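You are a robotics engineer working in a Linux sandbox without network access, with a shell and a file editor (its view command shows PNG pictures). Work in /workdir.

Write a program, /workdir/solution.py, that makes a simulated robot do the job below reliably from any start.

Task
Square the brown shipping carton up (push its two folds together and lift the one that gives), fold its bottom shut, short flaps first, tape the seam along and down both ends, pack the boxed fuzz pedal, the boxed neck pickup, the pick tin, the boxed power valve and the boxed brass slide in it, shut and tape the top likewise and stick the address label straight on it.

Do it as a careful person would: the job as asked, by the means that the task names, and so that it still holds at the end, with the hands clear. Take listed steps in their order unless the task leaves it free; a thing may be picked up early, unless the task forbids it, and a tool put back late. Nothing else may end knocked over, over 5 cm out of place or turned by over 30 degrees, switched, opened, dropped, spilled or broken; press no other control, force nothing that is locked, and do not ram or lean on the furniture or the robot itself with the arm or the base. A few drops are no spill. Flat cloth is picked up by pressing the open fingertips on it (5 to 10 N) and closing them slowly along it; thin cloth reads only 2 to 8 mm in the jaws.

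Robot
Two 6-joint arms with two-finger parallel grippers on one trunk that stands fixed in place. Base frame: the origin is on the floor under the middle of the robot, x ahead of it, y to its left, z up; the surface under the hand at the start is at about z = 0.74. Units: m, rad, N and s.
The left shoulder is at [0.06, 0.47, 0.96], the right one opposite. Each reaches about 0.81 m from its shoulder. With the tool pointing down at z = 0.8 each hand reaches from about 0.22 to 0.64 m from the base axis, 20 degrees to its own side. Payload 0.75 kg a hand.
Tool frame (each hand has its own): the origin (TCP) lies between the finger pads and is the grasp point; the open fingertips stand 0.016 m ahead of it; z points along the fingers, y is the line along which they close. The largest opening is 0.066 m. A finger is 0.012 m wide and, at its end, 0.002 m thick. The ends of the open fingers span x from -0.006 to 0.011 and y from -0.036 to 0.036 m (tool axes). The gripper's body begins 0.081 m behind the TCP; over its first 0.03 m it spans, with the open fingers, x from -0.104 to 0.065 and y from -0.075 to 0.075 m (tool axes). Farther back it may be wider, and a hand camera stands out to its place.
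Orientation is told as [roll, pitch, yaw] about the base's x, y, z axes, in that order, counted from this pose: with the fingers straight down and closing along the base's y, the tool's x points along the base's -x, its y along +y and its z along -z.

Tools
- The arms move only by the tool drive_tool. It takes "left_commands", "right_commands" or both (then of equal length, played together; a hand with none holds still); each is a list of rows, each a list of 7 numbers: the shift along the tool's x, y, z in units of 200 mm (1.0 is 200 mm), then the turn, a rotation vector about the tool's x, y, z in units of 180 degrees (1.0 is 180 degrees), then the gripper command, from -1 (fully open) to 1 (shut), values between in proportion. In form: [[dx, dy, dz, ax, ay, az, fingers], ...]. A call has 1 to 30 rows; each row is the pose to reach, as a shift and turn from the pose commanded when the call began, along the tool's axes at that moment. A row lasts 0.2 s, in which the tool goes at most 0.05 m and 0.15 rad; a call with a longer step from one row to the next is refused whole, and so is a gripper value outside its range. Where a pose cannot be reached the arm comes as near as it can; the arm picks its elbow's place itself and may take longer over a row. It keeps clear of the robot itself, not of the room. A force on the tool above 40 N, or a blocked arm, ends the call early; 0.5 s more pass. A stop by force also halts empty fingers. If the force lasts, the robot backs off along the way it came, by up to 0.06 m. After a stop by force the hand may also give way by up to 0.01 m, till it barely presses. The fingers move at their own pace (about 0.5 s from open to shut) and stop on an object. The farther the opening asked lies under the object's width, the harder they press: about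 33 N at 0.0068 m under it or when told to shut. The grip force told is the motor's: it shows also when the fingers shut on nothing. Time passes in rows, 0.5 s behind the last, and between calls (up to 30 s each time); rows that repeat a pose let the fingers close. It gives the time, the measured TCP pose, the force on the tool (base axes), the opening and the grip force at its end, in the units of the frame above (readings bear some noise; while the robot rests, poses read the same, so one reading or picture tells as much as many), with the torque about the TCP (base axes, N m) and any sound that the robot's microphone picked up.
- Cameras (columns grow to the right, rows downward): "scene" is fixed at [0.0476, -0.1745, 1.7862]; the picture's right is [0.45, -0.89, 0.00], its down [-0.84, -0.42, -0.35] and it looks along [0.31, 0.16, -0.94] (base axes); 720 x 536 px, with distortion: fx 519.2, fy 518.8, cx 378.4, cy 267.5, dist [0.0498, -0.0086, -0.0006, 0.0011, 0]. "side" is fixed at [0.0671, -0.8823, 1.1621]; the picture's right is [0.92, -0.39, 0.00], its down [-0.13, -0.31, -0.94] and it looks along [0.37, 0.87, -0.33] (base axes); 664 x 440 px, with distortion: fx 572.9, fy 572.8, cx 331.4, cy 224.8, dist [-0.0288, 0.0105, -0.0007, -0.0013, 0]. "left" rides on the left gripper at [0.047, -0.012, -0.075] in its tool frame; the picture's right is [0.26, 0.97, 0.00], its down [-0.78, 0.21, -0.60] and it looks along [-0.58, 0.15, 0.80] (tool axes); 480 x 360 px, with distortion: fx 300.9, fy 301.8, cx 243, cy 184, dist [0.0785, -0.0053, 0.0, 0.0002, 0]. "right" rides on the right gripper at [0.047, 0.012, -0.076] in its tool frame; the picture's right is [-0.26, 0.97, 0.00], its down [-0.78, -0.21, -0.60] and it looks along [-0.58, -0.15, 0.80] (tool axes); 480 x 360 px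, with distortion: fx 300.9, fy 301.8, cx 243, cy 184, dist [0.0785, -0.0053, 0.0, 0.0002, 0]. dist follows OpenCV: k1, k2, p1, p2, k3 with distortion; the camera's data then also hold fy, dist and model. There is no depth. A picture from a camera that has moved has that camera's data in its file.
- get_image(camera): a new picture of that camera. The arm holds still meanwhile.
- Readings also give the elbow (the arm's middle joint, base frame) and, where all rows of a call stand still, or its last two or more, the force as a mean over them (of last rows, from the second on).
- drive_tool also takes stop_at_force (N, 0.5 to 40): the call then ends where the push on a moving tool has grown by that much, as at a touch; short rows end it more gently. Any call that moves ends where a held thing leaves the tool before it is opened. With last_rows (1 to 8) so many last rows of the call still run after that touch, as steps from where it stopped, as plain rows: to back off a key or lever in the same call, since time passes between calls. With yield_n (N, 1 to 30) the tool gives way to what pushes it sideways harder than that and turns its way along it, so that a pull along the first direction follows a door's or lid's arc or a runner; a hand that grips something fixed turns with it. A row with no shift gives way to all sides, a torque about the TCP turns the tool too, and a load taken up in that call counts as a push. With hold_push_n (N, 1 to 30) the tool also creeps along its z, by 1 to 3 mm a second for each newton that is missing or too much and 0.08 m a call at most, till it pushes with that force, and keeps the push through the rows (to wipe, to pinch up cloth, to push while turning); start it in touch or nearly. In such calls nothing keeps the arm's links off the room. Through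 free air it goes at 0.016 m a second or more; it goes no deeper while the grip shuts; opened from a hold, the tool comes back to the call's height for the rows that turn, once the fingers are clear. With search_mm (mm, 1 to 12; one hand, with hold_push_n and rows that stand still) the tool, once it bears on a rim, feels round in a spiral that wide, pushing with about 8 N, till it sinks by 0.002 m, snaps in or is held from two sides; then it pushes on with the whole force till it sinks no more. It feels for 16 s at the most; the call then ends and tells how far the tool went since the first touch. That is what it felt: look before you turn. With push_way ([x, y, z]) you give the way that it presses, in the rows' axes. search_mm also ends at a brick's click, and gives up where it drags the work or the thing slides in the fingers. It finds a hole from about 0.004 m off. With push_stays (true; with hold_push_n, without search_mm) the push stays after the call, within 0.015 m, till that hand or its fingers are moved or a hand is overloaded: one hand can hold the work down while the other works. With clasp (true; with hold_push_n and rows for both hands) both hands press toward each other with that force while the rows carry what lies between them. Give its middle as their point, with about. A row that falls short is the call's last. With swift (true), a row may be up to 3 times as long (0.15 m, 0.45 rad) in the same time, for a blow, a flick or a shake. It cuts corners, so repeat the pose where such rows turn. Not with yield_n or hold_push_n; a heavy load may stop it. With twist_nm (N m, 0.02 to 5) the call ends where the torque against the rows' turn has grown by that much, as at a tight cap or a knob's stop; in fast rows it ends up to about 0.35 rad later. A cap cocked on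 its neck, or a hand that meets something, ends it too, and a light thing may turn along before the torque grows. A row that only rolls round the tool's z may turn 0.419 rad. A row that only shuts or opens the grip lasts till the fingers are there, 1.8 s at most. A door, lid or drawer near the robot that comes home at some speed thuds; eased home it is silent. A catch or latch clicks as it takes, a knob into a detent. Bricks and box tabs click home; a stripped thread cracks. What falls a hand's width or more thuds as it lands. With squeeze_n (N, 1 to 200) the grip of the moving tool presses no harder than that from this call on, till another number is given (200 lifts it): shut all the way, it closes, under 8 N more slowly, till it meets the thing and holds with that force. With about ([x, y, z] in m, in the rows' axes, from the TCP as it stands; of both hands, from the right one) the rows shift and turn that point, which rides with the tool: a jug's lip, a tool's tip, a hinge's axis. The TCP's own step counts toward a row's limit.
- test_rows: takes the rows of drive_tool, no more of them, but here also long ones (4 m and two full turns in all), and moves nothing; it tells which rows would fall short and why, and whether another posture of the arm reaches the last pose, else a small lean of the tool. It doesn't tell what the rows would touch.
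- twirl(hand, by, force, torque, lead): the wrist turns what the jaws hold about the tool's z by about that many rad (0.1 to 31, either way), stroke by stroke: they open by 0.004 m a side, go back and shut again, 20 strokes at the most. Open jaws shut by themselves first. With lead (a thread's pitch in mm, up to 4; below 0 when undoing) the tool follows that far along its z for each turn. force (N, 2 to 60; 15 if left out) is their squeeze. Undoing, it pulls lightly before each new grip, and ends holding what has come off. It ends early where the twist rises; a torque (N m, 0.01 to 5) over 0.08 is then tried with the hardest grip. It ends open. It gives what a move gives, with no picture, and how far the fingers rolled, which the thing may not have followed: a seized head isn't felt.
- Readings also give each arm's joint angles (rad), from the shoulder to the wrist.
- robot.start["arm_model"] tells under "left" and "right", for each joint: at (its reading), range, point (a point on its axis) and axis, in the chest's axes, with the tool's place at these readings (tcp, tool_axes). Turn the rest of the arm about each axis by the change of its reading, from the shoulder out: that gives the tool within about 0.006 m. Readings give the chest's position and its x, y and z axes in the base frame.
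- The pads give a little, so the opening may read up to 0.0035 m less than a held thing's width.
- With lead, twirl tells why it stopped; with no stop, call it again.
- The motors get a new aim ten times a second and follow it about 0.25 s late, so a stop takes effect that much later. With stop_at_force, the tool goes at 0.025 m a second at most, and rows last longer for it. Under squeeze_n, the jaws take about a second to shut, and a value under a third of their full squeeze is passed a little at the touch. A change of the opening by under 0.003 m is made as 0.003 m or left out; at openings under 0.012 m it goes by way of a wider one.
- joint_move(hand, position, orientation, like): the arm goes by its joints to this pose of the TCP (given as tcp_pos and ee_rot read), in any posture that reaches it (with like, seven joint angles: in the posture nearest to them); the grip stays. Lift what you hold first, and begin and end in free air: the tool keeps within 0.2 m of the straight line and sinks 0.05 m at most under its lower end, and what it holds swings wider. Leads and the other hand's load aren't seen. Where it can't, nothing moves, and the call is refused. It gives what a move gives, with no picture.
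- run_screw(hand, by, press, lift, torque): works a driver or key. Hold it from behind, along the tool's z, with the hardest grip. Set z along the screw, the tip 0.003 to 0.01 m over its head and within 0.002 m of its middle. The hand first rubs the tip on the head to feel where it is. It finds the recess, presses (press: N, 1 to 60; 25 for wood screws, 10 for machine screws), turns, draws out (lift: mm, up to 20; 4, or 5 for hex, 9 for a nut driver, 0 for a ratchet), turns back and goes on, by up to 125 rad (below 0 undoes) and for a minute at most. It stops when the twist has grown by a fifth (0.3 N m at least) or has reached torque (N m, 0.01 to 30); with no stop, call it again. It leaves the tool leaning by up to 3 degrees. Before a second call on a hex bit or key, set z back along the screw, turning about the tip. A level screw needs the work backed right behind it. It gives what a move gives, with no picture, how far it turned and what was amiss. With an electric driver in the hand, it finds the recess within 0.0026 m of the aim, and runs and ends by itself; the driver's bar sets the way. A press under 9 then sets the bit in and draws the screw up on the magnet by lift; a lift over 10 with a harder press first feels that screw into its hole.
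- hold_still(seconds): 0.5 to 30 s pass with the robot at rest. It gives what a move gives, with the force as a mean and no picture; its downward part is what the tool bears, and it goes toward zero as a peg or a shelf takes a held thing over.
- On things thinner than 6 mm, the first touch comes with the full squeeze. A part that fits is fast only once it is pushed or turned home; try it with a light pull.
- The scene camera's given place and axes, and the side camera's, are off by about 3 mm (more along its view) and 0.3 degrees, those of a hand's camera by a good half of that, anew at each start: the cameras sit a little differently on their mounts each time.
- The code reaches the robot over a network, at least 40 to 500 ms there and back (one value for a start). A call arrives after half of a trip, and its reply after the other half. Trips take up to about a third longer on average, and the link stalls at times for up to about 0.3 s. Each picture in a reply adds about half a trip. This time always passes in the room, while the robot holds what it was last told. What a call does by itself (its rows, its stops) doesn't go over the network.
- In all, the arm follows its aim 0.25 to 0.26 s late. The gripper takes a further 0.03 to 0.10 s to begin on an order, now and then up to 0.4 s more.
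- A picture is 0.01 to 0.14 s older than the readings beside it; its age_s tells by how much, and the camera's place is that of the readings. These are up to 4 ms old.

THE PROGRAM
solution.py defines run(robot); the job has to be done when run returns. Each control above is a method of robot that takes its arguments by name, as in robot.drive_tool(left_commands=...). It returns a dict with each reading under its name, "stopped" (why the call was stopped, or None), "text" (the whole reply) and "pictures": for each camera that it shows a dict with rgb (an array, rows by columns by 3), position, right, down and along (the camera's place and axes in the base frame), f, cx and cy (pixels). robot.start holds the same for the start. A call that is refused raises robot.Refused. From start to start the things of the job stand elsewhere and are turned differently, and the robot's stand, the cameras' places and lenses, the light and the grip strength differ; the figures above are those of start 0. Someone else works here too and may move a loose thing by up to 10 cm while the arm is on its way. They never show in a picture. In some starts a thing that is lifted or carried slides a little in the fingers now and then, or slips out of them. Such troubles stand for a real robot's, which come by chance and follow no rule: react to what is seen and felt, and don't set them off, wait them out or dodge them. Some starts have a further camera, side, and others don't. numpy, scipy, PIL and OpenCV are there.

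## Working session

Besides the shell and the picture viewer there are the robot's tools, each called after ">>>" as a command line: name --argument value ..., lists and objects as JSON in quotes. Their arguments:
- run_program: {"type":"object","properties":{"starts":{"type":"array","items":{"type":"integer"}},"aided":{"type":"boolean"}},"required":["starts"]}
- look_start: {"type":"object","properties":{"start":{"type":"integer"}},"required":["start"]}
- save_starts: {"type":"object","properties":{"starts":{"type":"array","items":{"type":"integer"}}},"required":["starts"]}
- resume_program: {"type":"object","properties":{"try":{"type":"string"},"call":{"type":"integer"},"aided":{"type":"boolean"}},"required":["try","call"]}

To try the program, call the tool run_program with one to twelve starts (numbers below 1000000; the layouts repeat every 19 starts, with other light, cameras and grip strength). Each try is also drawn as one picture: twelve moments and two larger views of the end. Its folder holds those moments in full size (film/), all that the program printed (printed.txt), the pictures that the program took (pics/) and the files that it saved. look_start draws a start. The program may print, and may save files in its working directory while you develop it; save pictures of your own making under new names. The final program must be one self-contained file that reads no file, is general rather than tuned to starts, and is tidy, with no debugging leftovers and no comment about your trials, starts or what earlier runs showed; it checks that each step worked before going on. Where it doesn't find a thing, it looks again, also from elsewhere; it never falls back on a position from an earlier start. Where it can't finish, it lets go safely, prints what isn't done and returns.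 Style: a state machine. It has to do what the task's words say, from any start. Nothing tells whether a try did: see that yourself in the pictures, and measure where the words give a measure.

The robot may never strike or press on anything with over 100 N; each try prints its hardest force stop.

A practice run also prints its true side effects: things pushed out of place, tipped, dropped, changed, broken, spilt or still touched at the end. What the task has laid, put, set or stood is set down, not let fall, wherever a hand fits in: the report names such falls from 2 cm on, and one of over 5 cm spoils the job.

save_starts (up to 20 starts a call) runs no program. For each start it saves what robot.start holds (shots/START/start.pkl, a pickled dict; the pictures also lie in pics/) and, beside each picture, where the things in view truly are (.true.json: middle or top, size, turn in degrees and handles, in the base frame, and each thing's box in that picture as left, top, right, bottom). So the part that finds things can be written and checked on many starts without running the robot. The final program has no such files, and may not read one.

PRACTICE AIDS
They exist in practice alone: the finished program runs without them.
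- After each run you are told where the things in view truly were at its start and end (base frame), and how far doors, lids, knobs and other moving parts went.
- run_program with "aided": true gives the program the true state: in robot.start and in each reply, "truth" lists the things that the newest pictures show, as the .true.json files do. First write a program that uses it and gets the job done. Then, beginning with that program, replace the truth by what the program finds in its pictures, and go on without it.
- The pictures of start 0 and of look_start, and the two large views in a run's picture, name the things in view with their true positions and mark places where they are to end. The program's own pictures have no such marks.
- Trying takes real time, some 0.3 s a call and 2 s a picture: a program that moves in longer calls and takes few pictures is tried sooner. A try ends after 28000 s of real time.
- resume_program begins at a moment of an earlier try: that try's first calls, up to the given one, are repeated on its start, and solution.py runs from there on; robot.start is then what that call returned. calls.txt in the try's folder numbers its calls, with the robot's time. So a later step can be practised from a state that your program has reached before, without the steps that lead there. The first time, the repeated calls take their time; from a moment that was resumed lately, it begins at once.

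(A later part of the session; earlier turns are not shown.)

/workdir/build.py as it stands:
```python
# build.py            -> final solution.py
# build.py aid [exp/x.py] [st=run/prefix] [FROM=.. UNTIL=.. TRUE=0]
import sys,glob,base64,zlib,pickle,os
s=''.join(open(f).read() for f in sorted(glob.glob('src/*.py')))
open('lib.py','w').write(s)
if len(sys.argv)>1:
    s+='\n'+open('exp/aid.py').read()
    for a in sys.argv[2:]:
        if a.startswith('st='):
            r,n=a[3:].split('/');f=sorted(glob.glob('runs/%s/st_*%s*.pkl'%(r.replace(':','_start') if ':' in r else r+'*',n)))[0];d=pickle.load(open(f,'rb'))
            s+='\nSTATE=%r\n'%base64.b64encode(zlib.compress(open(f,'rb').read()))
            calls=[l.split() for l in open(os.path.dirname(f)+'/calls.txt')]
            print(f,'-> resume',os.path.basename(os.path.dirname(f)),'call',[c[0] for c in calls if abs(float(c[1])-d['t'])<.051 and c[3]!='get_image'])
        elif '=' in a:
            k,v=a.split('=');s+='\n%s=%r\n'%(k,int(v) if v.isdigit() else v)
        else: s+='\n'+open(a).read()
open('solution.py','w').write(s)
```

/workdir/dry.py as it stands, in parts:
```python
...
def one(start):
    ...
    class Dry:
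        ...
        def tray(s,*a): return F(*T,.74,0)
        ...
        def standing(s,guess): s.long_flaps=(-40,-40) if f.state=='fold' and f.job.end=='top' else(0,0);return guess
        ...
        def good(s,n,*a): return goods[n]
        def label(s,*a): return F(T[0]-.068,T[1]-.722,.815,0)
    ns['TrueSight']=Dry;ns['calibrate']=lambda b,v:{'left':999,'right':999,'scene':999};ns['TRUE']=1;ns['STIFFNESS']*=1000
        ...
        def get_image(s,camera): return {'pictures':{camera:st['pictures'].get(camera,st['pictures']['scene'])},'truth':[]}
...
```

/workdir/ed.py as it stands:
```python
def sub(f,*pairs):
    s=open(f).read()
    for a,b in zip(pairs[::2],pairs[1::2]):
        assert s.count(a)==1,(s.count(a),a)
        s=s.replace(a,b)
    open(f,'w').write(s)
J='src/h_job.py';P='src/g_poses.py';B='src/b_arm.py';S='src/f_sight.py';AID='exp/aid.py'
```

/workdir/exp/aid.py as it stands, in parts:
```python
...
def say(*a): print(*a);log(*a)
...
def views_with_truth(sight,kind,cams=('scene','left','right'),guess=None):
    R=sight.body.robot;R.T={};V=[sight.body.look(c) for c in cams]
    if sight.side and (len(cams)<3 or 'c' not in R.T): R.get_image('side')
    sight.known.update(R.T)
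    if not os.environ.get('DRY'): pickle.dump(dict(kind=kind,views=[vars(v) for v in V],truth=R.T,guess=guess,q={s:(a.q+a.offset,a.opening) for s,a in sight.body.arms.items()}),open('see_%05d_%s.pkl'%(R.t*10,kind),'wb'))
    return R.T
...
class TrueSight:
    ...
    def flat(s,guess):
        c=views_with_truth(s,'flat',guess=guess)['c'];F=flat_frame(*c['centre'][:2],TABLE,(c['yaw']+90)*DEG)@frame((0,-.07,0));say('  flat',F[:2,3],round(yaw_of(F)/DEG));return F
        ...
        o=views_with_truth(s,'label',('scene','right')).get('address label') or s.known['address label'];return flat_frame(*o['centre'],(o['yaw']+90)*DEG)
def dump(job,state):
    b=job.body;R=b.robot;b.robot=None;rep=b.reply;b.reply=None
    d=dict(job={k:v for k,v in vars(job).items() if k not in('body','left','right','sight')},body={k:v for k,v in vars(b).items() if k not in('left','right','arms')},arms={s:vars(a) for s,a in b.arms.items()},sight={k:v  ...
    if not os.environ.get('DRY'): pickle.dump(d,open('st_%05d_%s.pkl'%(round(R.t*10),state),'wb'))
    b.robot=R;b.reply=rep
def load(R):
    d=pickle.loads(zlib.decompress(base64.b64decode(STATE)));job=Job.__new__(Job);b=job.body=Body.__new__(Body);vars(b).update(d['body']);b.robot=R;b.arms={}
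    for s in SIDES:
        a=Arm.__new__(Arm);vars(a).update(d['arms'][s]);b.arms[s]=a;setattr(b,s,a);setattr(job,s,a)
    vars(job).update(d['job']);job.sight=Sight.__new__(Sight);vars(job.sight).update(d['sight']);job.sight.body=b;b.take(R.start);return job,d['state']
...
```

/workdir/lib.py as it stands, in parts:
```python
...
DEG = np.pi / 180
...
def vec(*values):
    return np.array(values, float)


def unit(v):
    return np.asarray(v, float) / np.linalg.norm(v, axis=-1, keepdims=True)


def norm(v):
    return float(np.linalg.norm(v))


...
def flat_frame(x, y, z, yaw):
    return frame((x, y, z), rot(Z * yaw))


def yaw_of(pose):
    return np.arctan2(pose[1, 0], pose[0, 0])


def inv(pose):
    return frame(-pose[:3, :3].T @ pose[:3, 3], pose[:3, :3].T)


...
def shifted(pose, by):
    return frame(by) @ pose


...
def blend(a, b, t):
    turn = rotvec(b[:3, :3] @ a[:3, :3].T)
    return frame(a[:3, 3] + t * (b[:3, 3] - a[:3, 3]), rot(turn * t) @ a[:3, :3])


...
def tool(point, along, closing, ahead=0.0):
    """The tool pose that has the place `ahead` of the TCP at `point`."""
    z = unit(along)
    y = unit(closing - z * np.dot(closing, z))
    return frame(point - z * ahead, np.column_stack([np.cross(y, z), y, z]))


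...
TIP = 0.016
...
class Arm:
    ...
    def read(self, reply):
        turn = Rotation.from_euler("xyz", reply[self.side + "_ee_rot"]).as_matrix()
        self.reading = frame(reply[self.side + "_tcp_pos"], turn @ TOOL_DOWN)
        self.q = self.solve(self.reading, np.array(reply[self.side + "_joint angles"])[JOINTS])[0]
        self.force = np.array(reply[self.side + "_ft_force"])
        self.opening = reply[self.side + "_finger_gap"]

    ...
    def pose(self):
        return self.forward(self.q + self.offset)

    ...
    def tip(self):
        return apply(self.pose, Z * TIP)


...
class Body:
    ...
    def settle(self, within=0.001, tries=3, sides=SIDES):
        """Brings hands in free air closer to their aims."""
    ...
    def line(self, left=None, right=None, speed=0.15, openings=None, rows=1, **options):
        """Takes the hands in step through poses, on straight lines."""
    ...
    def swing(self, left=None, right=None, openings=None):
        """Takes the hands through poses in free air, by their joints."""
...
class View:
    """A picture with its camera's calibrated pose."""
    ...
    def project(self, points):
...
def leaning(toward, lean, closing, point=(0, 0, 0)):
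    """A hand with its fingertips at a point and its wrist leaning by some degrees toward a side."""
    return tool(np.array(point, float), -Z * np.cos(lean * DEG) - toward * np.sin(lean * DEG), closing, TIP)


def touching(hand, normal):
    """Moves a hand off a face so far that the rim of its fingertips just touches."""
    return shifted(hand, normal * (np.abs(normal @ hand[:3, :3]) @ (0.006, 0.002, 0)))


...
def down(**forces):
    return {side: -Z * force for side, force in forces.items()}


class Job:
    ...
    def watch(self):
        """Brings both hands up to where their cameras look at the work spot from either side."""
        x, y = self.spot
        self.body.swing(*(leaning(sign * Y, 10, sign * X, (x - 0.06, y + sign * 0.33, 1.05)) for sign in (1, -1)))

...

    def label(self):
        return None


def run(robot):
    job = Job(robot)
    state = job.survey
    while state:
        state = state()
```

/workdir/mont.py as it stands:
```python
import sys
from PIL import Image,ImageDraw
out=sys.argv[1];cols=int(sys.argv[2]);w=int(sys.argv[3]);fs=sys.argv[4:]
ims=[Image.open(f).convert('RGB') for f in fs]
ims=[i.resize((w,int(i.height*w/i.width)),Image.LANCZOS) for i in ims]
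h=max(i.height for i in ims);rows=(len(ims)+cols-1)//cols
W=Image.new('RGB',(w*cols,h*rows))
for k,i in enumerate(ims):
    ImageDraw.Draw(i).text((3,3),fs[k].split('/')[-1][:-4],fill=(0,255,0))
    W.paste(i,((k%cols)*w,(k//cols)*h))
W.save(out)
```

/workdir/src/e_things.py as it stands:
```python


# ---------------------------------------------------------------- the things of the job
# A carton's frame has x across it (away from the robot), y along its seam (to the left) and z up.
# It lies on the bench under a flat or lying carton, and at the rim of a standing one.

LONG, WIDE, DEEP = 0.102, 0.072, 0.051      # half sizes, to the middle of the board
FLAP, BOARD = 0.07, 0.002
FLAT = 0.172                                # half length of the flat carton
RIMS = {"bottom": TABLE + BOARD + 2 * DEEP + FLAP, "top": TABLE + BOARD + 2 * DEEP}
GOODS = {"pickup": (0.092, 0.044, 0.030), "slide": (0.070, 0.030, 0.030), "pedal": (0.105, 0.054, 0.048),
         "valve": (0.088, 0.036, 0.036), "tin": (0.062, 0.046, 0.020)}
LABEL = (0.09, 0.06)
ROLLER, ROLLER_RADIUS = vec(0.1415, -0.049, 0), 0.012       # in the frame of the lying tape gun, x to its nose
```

View /workdir/v/a.png

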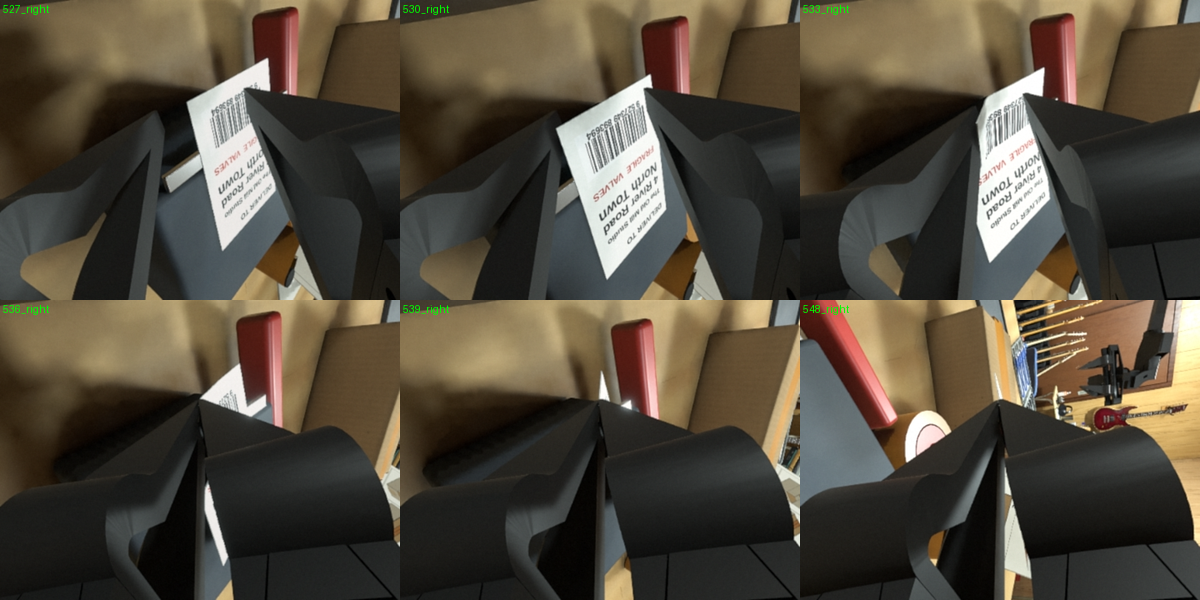

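```bash
cd /workdir && python3 - <<'E'
from ed import *
s=open(P).read()
s+='''

def at_label(y, z, pitch, opening=0.0):
    """The right hand from the side at the label's free end, its lower fingertip at y and z."""
    hand = tool(vec(-0.034, y, z), vec(-0.05, np.cos(pitch * DEG), -np.sin(pitch * DEG)), Z, TIP)
    return shifted(hand, hand[:3, 1] * opening / 2)


def under_label(angle, opening):
    """The same hand with the label's edge on its lower finger, the label tipped about its other edge."""
    edge = vec(1 - 2 * np.cos(angle * DEG), 2 * np.sin(angle * DEG)) * LABEL[1] / 2
    return at_label(*(edge + 0.016 * vec(np.cos(42 * DEG), -np.sin(42 * DEG))), 42, opening)
'''
open(P,'w').write(s)
sub(J,'''    def label(self):
        return None
''','''    def label(self):
        """Takes the label from the feeder by its free corner and sticks it on the near flap."""
        body, stand = self.body, self.standing()
        x, y = self.tray[:2, 3]
        label = self.sight.label(flat_frame(x - 0.068, y - 0.722, FEEDER_TOP, 0))
        beside = label @ shifted(under_label(0, 0.036), -Y * 0.022)
        body.swing(right=[shifted(beside, Z * 0.13), shifted(beside, Z * 0.04)], openings=dict(right=0.036))
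        body.line(right=beside, speed=0.06, free=True)
        body.settle(sides=["right"])
        body.line(right=label @ under_label(0, 0.036), speed=0.03)
        body.line(right=[label @ under_label(8, 0.028), label @ under_label(15, 0.02)], speed=0.03, rows=4,
                  openings=dict(right=[0.028, 0.02]))
        body.line(right=label @ under_label(20, 0), rows=5, openings=dict(right=[0]), squeeze_n=200)
        body.line(right=[label @ under_label(42, 0), shifted(label @ under_label(42, 0), Z * 0.1)], speed=0.06,
                  holding=True)
        place = stand @ flat_frame(-0.036, 0, 0.001, -90 * DEG)
        hand = place @ at_label(-0.014, 0.003, 10)
        body.line(right=[shifted(blend(self.right.aim, hand, 0.5), Z * 0.1), shifted(hand, Z * 0.04)], holding=True,
                  free=True)
        body.settle(sides=["right"])
        seen = self.sight.held_label(shifted(place, Z * 0.037))
        hand = place @ inv(flat_frame(*seen[:2, 3], place[2, 3] + 0.04, yaw_of(seen))) @ self.right.aim

        def thumbs(along, across, lift=0.0):
            return place @ touching(leaning(Y, 22, -X, (along, across, lift)), Z)

        body.swing(left=[shifted(thumbs(0.01, 0.06), Z * 0.14)], openings=dict(left=0.04))
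        body.line(right=shifted(hand, Z * 0.02), speed=0.05, free=True, holding=True)
        body.settle(sides=["right"])
        body.line(right=hand, speed=0.03, holding=True)
        lab(self, "laid")
        body.line(left=thumbs(0.012, 0.003, 0.025), free=True)
        body.settle(sides=["left"])
        body.line(left=thumbs(0.012, 0.003), speed=0.04, pushes=down(left=7))
        lab(self, "pressed")
        body.line(right=shifted(hand, Z * 0.007), rows=4, openings=dict(right=[0.016]))
        lab(self, "opened")
        body.line(right=shifted(self.right.aim, -place[:3, 1] * 0.035), speed=0.03)
        lab(self, "out")
        body.line(right=shifted(self.right.aim, Z * 0.12 - place[:3, 1] * 0.05), free=True)
        for along, across in itertools.product((-0.016, 0.016), (-0.018, 0.018)):
            body.line(left=[shifted(self.left.aim, Z * 0.015), thumbs(along, across, 0.015)], speed=0.08)
            body.line(left=thumbs(along, across), speed=0.05, rows=3, pushes=down(left=7))
        body.line(left=shifted(self.left.aim, Z * 0.1), speed=0.08)
        self.watch()
        lab(self, "end", ("scene", "left", "right", "side"))
        return None
''')
sub('src/e_things.py','LABEL = (0.09, 0.06)','LABEL, FEEDER_TOP = (0.09, 0.06), 0.815')
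sub(AID,'''def dump(job,state):''','''    def held_label(s,guess):
        o=views_with_truth(s,'held',('scene','left'),guess).get('address label') or s.known['address label'];F=flat_frame(*o['centre'],(o['yaw']+90)*DEG);say('  held',o,(inv(guess)@F)[:3,3],yaw_of(inv(guess)@F)/DEG);return F
def lab(job,tag,cams=('side','left')):
    R=job.body.robot;R.T={}
    for c in cams: R.get_image(c)
    o=R.T.get('address label',{});say('  @',R.n,tag,{k:v for k,v in o.items() if k in('centre','yaw','tilt','foot_top_z')},job.right.tip.round(3),job.right.opening)
def dump(job,state):''')
sub('dry.py','''        def label(s,*a)''','''        def held_label(s,g): return g
        def label(s,*a)''')
E
python3 build.py aid st=064:6/label; LIM=.012 python3 dry.py 6; python3 build.py aid >/dev/null; LIM=.012 SRC=0 python3 dry.py 2 4 8 9 13 | grep -E "start|label|Trouble"; python3 build.py aid st=064:6/label
```

```text
runs/064_start6/st_07103_label.pkl -> resume 064_start6 call ['461']
start 6 [0.33  0.372] label   File "solution.py", line 1191, in run
    try: state=state()
  File "solution.py", line 1091, in label
    body.line(left=shifted(self.left.aim, Z * 0.1), speed=0.08)
  File "solution.py", line 329, in line
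    raise Trouble(f"the {side} hand cannot reach along its way")
Trouble: the left hand cannot reach along its way
 {'left': array([ 49.,  48.,  56.,  24.,  71., 108.]), 'right': array([ 53.,  -1., 148., 163.,  47., -84.])}
    labelT r-finger-feeder -0@1057; l-slack- -19@1074; hands 6@1083
1057 body.line(right=label @ under_label(0, 0.036), speed=0.03)
1074 body.swing(left=[shifted(thumbs(0.01, 0.06), Z * 0.14)], openings=dict(left=0.04))
1083 body.line(right=shifted(hand, Z * 0.007), rows=4, openings=dict(right=[0.016]))
start 2 [0.38  0.222] label   File "solution.py", line 1191, in run
  File "solution.py", line 1074, in label
    raise Trouble(f"the {side} hand cannot reach its goal")
Trouble: the left hand cannot reach its goal
    labelT r-finger-feeder -0@1057
start 4 [0.48  0.322] label   File "solution.py", line 1191, in run
  File "solution.py", line 1074, in label
    raise Trouble(f"the {side} hand cannot reach its goal")
Trouble: the left hand cannot reach its goal
    labelT r-finger-feeder -0@1057
start 8 [0.43  0.422] dry ok: 662 s, 282 calls
    labelT r-finger-feeder -0@1057; hands 6@1083
start 9 [0.33  0.272] label   File "solution.py", line 1191, in run
  File "solution.py", line 1091, in label
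    raise Trouble(f"the {side} hand cannot reach along its way")
Trouble: the left hand cannot reach along its way
    labelT r-finger-feeder -0@1057; l-slack- -5@1074; hands 6@1083
start 13 [0.43  0.222] label   File "solution.py", line 1191, in run
  File "solution.py", line 1074, in label
    raise Trouble(f"the {side} hand cannot reach its goal")
Trouble: the left hand cannot reach its goal
    labelT r-finger-feeder -0@1057
runs/064_start6/st_07103_label.pkl -> resume 064_start6 call ['461']
```

```bash
cd /workdir && python3 - <<'E'
from ed import *
sub(J,'''        def thumbs(along, across, lift=0.0):
            return place @ touching(leaning(Y, 22, -X, (along, across, lift)), Z)

        body.swing(left=[shifted(thumbs(0.01, 0.06), Z * 0.14)], openings=dict(left=0.04))''','''        def thumbs(along, lift=0.0):
            toward = unit(vec(-0.8, 0.6, 0))
            return place @ touching(leaning(toward, 25, np.cross(Z, toward), (along, 0, lift)), Z)

        body.swing(left=[shifted(thumbs(0.015, 0.12), Y * 0.08)], openings=dict(left=0.04))''',
'thumbs(0.012, 0.003, 0.025)','thumbs(0.015, 0.025)','thumbs(0.012, 0.003)','thumbs(0.015)',
'''        for along, across in itertools.product((-0.016, 0.016), (-0.018, 0.018)):
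            body.line(left=[shifted(self.left.aim, Z * 0.015), thumbs(along, across, 0.015)], speed=0.08)
            body.line(left=thumbs(along, across), speed=0.05, rows=3, pushes=down(left=7))
        body.line(left=shifted(self.left.aim, Z * 0.1), speed=0.08)''','''        for along in (-0.005, -0.025, -0.042, 0.028, 0.042):
            body.line(left=[shifted(self.left.aim, Z * 0.015), thumbs(along, 0.015)], speed=0.08)
            body.line(left=thumbs(along), speed=0.05, rows=3, pushes=down(left=7))
        body.line(left=[shifted(self.left.aim, Z * 0.03), shifted(self.left.aim, Z * 0.1 + Y * 0.08)], speed=0.08)''')
E
python3 build.py aid >/dev/null; LIM=.012 SRC=0 python3 dry.py 2 4 8 9 13 | grep -E "start|label|Trouble"; python3 build.py aid st=064:6/label; LIM=.012 python3 dry.py 6
```

```text
start 2 [0.38  0.222] label   File "solution.py", line 1192, in run
  File "solution.py", line 1080, in label
    raise Trouble(f"the {side} hand cannot reach along its way")
Trouble: the left hand cannot reach along its way
    labelT r-finger-feeder -0@1057
start 4 [0.48  0.322] dry ok: 655 s, 284 calls
    labelT r-finger-feeder -0@1057; hands -5@1084; l-slack- -5@1090
start 8 [0.43  0.422] dry ok: 667 s, 284 calls
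    labelT r-finger-feeder -0@1057; hands -5@1084; l-slack- -20@1090
start 9 [0.33  0.272] label   File "solution.py", line 1192, in run
  File "solution.py", line 1090, in label
    raise Trouble(f"the {side} hand cannot reach along its way")
Trouble: the left hand cannot reach along its way
    labelT r-finger-feeder -0@1057; l-slack- -21@1080; hands -5@1084
start 13 [0.43  0.222] label   File "solution.py", line 1192, in run
  File "solution.py", line 1080, in label
    raise Trouble(f"the {side} hand cannot reach along its way")
Trouble: the left hand cannot reach along its way
    labelT r-finger-feeder -0@1057
runs/064_start6/st_07103_label.pkl -> resume 064_start6 call ['461']
start 6 [0.33  0.372] label   File "solution.py", line 1192, in run
    try: state=state()
  File "solution.py", line 1090, in label
    body.line(left=[shifted(self.left.aim, Z * 0.015), thumbs(along, 0.015)], speed=0.08)
  File "solution.py", line 329, in line
    raise Trouble(f"the {side} hand cannot reach along its way")
Trouble: the left hand cannot reach along its way
 {'left': array([ 58.,  35.,  81.,   6.,  41., 173.]), 'right': array([ 53.,  -1., 148., 163.,  47., -84.])}
    labelT r-finger-feeder -0@1057; l-slack- -16@1090; hands -5@1084
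1057 body.line(right=label @ under_label(0, 0.036), speed=0.03)
1084 body.line(right=shifted(hand, Z * 0.007), rows=4, openings=dict(right=[0.016]))
1090 body.line(left=[shifted(self.left.aim, Z * 0.015), thumbs(along, 0.015)], speed=0.08)
```

```bash
cd /workdir && python3 - <<'E'
from ed import *
sub(J,'unit(vec(-0.8, 0.6, 0))','vec(-0.6, 0.8, 0)','leaning(toward, 25, np.cross(Z, toward), (along, 0, lift))','leaning(toward, 30, np.cross(toward, Z), (along, 0, lift))')
E
python3 build.py aid >/dev/null; LIM=.012 SRC=0 python3 dry.py 2 4 8 9 13 | grep -E "start|label|Trouble"; python3 build.py aid st=064:6/label; LIM=.012 python3 dry.py 6
```

```text
start 2 [0.38  0.222] dry ok: 649 s, 284 calls
    labelT r-finger-feeder -0@1057; hands 1@1084
start 4 [0.48  0.322] dry ok: 650 s, 284 calls
    labelT r-finger-feeder -0@1057; hands 1@1084
start 8 [0.43  0.422] dry ok: 661 s, 284 calls
    labelT r-finger-feeder -0@1057; hands 1@1084
start 9 [0.33  0.272] dry ok: 647 s, 284 calls
    labelT r-finger-feeder -0@1057; hands 1@1084
start 13 [0.43  0.222] dry ok: 650 s, 284 calls
    labelT r-finger-feeder -0@1057; hands 1@1084
runs/064_start6/st_07103_label.pkl -> resume 064_start6 call ['461']
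start 6 [0.33  0.372] dry ok: 56 s, 29 calls
    labelT r-finger-feeder -0@1057; hands 1@1084
1057 body.line(right=label @ under_label(0, 0.036), speed=0.03)
1084 body.line(right=shifted(hand, Z * 0.007), rows=4, openings=dict(right=[0.016]))
```

>>> resume_program --try "064_start6" --call 461 --aided true

```text
start 6: the program ran to its end; ended at 773 s after 56 calls; force stops 0; side effects: none; picture: runs/066_start6/film.png
truly, at the start (base frame, m): brown shipping carton middle [0.343, 0.119, 0.742], turned -116.0 degrees; boxed fuzz pedal middle [0.415, 0.407, 0.768], turned -88.0 degrees; brown shipping carton inside top [0.303, 0.139, 0.813], turned -116.0 degrees; boxed neck pickup middle [0.332, 0.412, 0.759], turned -93.0 degrees; pick tin middle [0.25, 0.422, 0.754], turned -85.0 degrees; boxed power valve middle [0.395, 0.309, 0.762], turned 1.0 degrees; boxed brass slide middle [0.265, 0.32, 0.759], turned -4.0 degrees; address label middle [0.262, -0.35, 0.815], turned -90.0 degrees; brown shipping carton back wall middle [0.282, -0.006, 0.751], turned to 178.0 degrees (shut 90.0, open 0.0); brown shipping carton back bottom flap middle [0.204, 0.031, 0.751], turned to 0.0 degrees (shut 90.0, open 0.0); brown shipping carton back top flap middle [0.359, -0.044, 0.751], turned to 0.0 degrees (shut 90.0, open 0.0); brown shipping carton left wall middle [0.356, 0.146, 0.748], turned to 2.0 degrees (shut 90.0, open 0.0); brown shipping carton front bottom flap middle [0.265, 0.157, 0.742], turned to 0.0 degrees (shut 90.0, open 0.0); brown shipping carton left bottom flap middle [0.282, 0.182, 0.748], turned to 0.0 degrees (shut 90.0, open 0.0); brown shipping carton front top flap middle [0.42, 0.081, 0.742], turned to 0.0 degrees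 (shut 90.0, open 0.0); brown shipping carton left top flap middle [0.43, 0.11, 0.748], turned to 0.0 degrees (shut 90.0, open 0.0)
truly, at the end (base frame, m): brown shipping carton middle [0.413, 0.063, 0.792], turned -28.0 degrees; address label middle [0.366, -0.032, 0.845], turned -119.0 degrees; label feeder middle [0.3, -0.35, 0.777], turned -90.0 degrees; order tray middle [0.33, 0.373, 0.746], turned -90.0 degrees; red tape gun middle [0.358, -0.215, 0.769], turned 0.0 degrees; brown shipping carton back top flap middle [0.367, -0.035, 0.843], turned to 90.3 degrees (shut 90.0, open 0.0); brown shipping carton left top flap middle [0.324, 0.031, 0.839], turned to 89.9 degrees (shut 90.0, open 0.0); brown shipping carton back wall middle [0.35, -0.067, 0.792], turned to 92.7 degrees (shut 90.0, open 0.0); brown shipping carton front top flap middle [0.396, 0.031, 0.843], turned to 90.3 degrees (shut 90.0, open 0.0); patch plug middle [0.448, 0.516, 0.75], turned -90.0 degrees; blue tour t-shirt middle [0.541, -0.487, 0.786], its own corners (two of the hem, then the upper outer ends) [[0.584, -0.388, 0.742], [0.565, -0.42, 0.741], [0.501, -0.39, 0.771], [0.515, -0.391, 0.744]], the middle of its top edge [0.52, -0.545, 0.819], 12% lying open; brown shipping carton right top flap middle [0.439, -0.035, 0.839], turned to 89.9 degrees (shut 90.0, open 0.0); brown shipping carton left wall middle [0.292, 0.046, 0.792], turned to 87.3 degrees (shut 90.0, open 0.0); patch plug middle [0.448, 0.556, 0.75], turned -90.0 degrees; brown shipping carton right wall middle [0.471, -0.05, 0.792], turned to 87.3 degrees (shut 90.0, open 0.0); patch plug middle [0.448, 0.588, 0.75], turned -90.0 degrees
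truly, parts that move: brown shipping carton back wall turns from 90 (shut) to 0 (open) degrees: 178 at the start, 92.7 to 178 on the way, 92.7 at the end; brown shipping carton back bottom flap turns from 90 (shut) to 0 (open) degrees: 0 at the start, 0 to 0 on the way, 0 at the end; brown shipping carton back top flap turns from 90 (shut) to 0 (open) degrees: 0 at the start, 0 to 90.3 on the way, 90.3 at the end; brown shipping carton left wall turns from 90 (shut) to 0 (open) degrees: 2 at the start, 2 to 87.3 on the way, 87.3 at the end; brown shipping carton front bottom flap turns from 90 (shut) to 0 (open) degrees: 0 at the start, 0 to 0 on the way, 0 at the end; brown shipping carton left bottom flap turns from 90 (shut) to 0 (open) degrees: 0 at the start, 0 to 0 on the way, 0 at the end; brown shipping carton front top flap turns from 90 (shut) to 0 (open) degrees: 0 at the start, 0 to 90.3 on the way, 90.3 at the end; brown shipping carton left top flap turns from 90 (shut) to 0 (open) degrees: 0 at the start, 0 to 90 on the way, 89.9 at the end
== label 710.3
  standing [ 0.379 -0.001] 62 backT=90 backW=93 frontT=90 leftT=90 leftW=87 rightT=90 rightW=87 off [ 0.    -0.003] 0.792 90
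  held {'name': 'address label', 'centre': [0.361, -0.036, 0.878], 'size': [0.06, 0.09, 0.0], 'yaw': -115.0, 'tilt': 18, 'foot_top_z': [0.865, 0.892]} [ 0.    -0.003 -0.004] 2.9999999999999982
  @ 27 laid {'centre': [0.364, -0.03, 0.85], 'yaw': -118.0, 'tilt': 10, 'foot_top_z': [0.844, 0.856]} [ 0.327 -0.023  0.853] 0.0
  @ 33 pressed {'centre': [0.364, -0.029, 0.85], 'yaw': -119.0, 'tilt': 12, 'foot_top_z': [0.845, 0.856]} [ 0.328 -0.022  0.853] 0.0
  @ 36 opened {'centre': [0.365, -0.029, 0.851], 'yaw': -119.0, 'tilt': 0, 'foot_top_z': [0.844, 0.858]} [ 0.328 -0.022  0.861] 0.0156
  @ 39 out {'centre': [0.364, -0.029, 0.847], 'yaw': -119.0, 'tilt': 0, 'foot_top_z': [0.844, 0.85]} [ 0.311 -0.054  0.854] 0.0161
  @ 56 end {'centre': [0.366, -0.032, 0.845], 'yaw': -119.0, 'tilt': 0, 'foot_top_z': [0.844, 0.846]} [ 0.318 -0.33   1.049] 0.0161
```

```bash
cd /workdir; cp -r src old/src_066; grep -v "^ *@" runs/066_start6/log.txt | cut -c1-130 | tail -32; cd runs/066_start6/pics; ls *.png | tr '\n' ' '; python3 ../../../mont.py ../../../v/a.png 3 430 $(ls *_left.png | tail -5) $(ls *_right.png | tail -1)
```

```text
 11  723.0 label:1056 | [ 0.224 -0.389  0.827] F[ 0.  0. -4.] g0.0359  
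 12  724.4 label:1057 | [ 0.223 -0.369  0.827] F[-2. -5.  1.] g0.0359  
 13  725.8 label:1058 | [ 0.225 -0.371  0.837] F[-0.  1. -3.] g0.0196  
 14  727.4 label:1060 | [ 0.226 -0.376  0.835] F[-2.  1.  2.] g0.0000  
 15  730.2 label:1061 | [ 0.224 -0.364  0.952] F[-0. -0. -2.] g0.0000  
 16  733.5 label:1065 | [ 0.311 -0.043  0.881] F[-1. -2.  3.] g0.0000  
 17  734.4 label:1067 | [ 0.313 -0.041  0.884] F[-0. -1. -3.] g0.0000  
 18  735.2 label:1067 | [ 0.313 -0.04   0.888] F[ 1.  1. -4.] g0.0000  
 19  736.0 label:1067 | [ 0.311 -0.04   0.888] F[ 2.  2. -3.] g0.0000  
  held {'name': 'address label', 'centre': [0.361, -0.036, 0.878], 'size': [0.06, 0.09, 0.0], 'yaw': -115.0, 'tilt': 18, 'foot_top
 23  738.5 label:1075 | [0.37  0.054 0.977] F[-4.  5. -1.] g0.0405  
 24  739.7 label:1076 | [ 0.312 -0.034  0.868] F[-0. -3.  2.] g0.0000  
 25  741.4 label:1078 | [ 0.312 -0.033  0.854] F[-3. -7.  8.] g0.0000  
 28  743.3 label:1080 | [ 0.376 -0.026  0.884] F[-4.  6.  0.] g0.0405  
 29  744.1 label:1081 | [ 0.377 -0.027  0.884] F[ 5. -5. -2.] g0.0405  
 30  745.0 label:1081 | [ 0.376 -0.028  0.886] F[ 5. -6. -1.] g0.0405  
 31  746.4 label:1082 | [ 0.377 -0.028  0.868] F[-2.  2. 17.] g0.0407  
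 34  748.1 label:1084 | [ 0.313 -0.032  0.861] F[ 1.  3. -1.] g0.0156  
 37  750.3 label:1086 | [ 0.296 -0.064  0.855] F[ 1.  2. -4.] g0.0161  
 40  752.2 label:1088 | [ 0.273 -0.111  0.975] F[ 1.  3. -3.] g0.0161  
 41  753.5 label:1090 | [ 0.358 -0.018  0.875] F[ 4. -6. -2.] g0.0405  
 42  754.7 label:1091 | [ 0.357 -0.017  0.863] F[-3.  7. 16.] g0.0407  
 43  755.9 label:1090 | [ 0.341 -0.009  0.876] F[ 5. -5. -2.] g0.0405  
 44  757.1 label:1091 | [ 0.34  -0.008  0.863] F[-4.  8. 16.] g0.0403  
 45  758.1 label:1090 | [ 0.324 -0.002  0.877] F[ 4. -6. -2.] g0.0405  
 46  759.3 label:1091 | [ 0.323 -0.001  0.863] F[-3.  5. 16.] g0.0398  
 47  761.4 label:1090 | [ 0.387 -0.032  0.874] F[-6.  6. -1.] g0.0405  
 48  762.6 label:1091 | [ 0.388 -0.032  0.863] F[-4.  6. 16.] g0.0403  
 49  763.9 label:1090 | [ 0.399 -0.039  0.875] F[-6.  8.  0.] g0.0405  
 50  765.1 label:1091 | [ 0.4   -0.04   0.863] F[-2.  4. 17.] g0.0409  
 51  767.7 label:1092 | [0.398 0.039 0.961] F[ 6. -6. -1.] g0.0405  
 52  772.5 watch:690 | [0.314 0.333 1.067] F[ 4. -2.  2.] g0.0405 | [ 0.318 -0.333  1.063] F[-0.  0. -3.] g0.0161  
519_scene.png 520_left.png 521_right.png 522_scene.png 523_right.png 524_side.png 537_scene.png 538_left.png 539_side.png 543_side.png 544_left.png 549_side.png 550_left.png 552_side.png 553_left.png 555_side.png 556_left.png 570_scene.png 571_left.png 572_right.png 573_side.png 
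```

View /workdir/v/a.png

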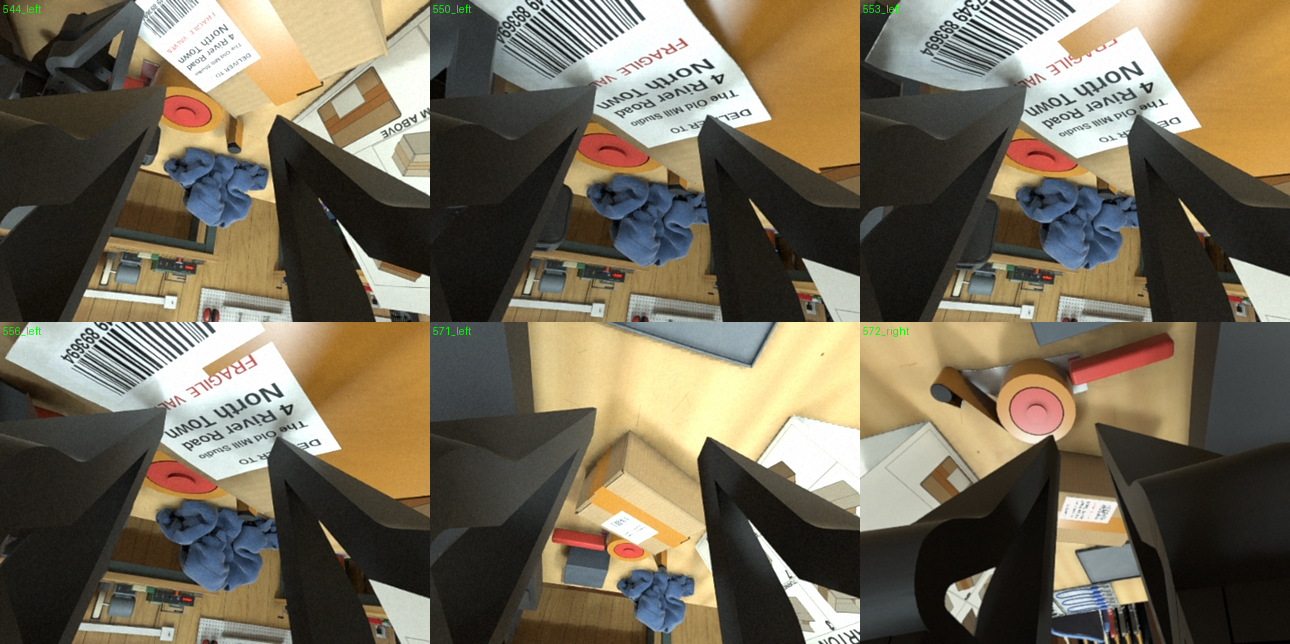

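```bash
cd /workdir && cat > vis.py <<'E'
# helpers for offline vision work
import pickle,glob,sys,os,json,time
from lib import *
import lib
np.set_printoptions(precision=3,suppress=True,linewidth=200)
def mkview(d):
    v=View.__new__(View);vars(v).update(d);return v
def see(f):
    d=pickle.load(open(f,'rb'));d['views']=[mkview(v) for v in d['views']];return d
def patch(v,c,r=.17,size=330,img=None):
    p=v.project(np.array(c));s=v.focal[0]*r/norm(v.pose[:3,3]-c);k=size/2/s
    M=np.array([[k,0,size/2-k*p[0]],[0,k,size/2-k*p[1]]]);return cv2.warpAffine(v.rgb if img is None else img,M,(size,size),flags=cv2.INTER_CUBIC),M
def sheet(ims,cols,f='v/a.png'):
    h=max(i.shape[0] for i in ims);w=max(i.shape[1] for i in ims);S=np.zeros((h*((len(ims)+cols-1)//cols),w*cols,3),np.uint8)
    for k,i in enumerate(ims): S[k//cols*h:k//cols*h+i.shape[0],k%cols*w:k%cols*w+i.shape[1]]=i
    cv2.imwrite(f,S[...,::-1])
E
python3 build.py; ls runs/062*/see*; python3 - <<'E'
from vis import *
fs=sorted(glob.glob('runs/062_start6/see_*flat.pkl'))[-1:]+['runs/063_start6/see_%s.pkl'%s for s in('01181_lying','01481_standing','02094_standing','03168_standing','03670_lying','05377_standing','06038_standing')]
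sheet([patch(see(f)['views'][0],(.35,.03,.8),.19,360)[0] for f in fs],4)
E
```

```text
runs/062_start11/see_00252_gun.pkl
runs/062_start11/see_00252_tray.pkl
runs/062_start11/see_00365_flat.pkl
runs/062_start11/see_00487_flat.pkl
runs/062_start11/see_00897_lying.pkl
runs/062_start11/see_01200_standing.pkl
runs/062_start11/see_01791_standing.pkl
runs/062_start11/see_01970_standing.pkl
runs/062_start11/see_02039_gun.pkl
runs/062_start6/see_00272_gun.pkl
runs/062_start6/see_00272_tray.pkl
runs/062_start6/see_00389_flat.pkl
runs/062_start6/see_00513_flat.pkl
runs/062_start6/see_00634_flat.pkl
runs/062_start6/see_00754_flat.pkl
runs/062_start8/see_00248_tray.pkl
```

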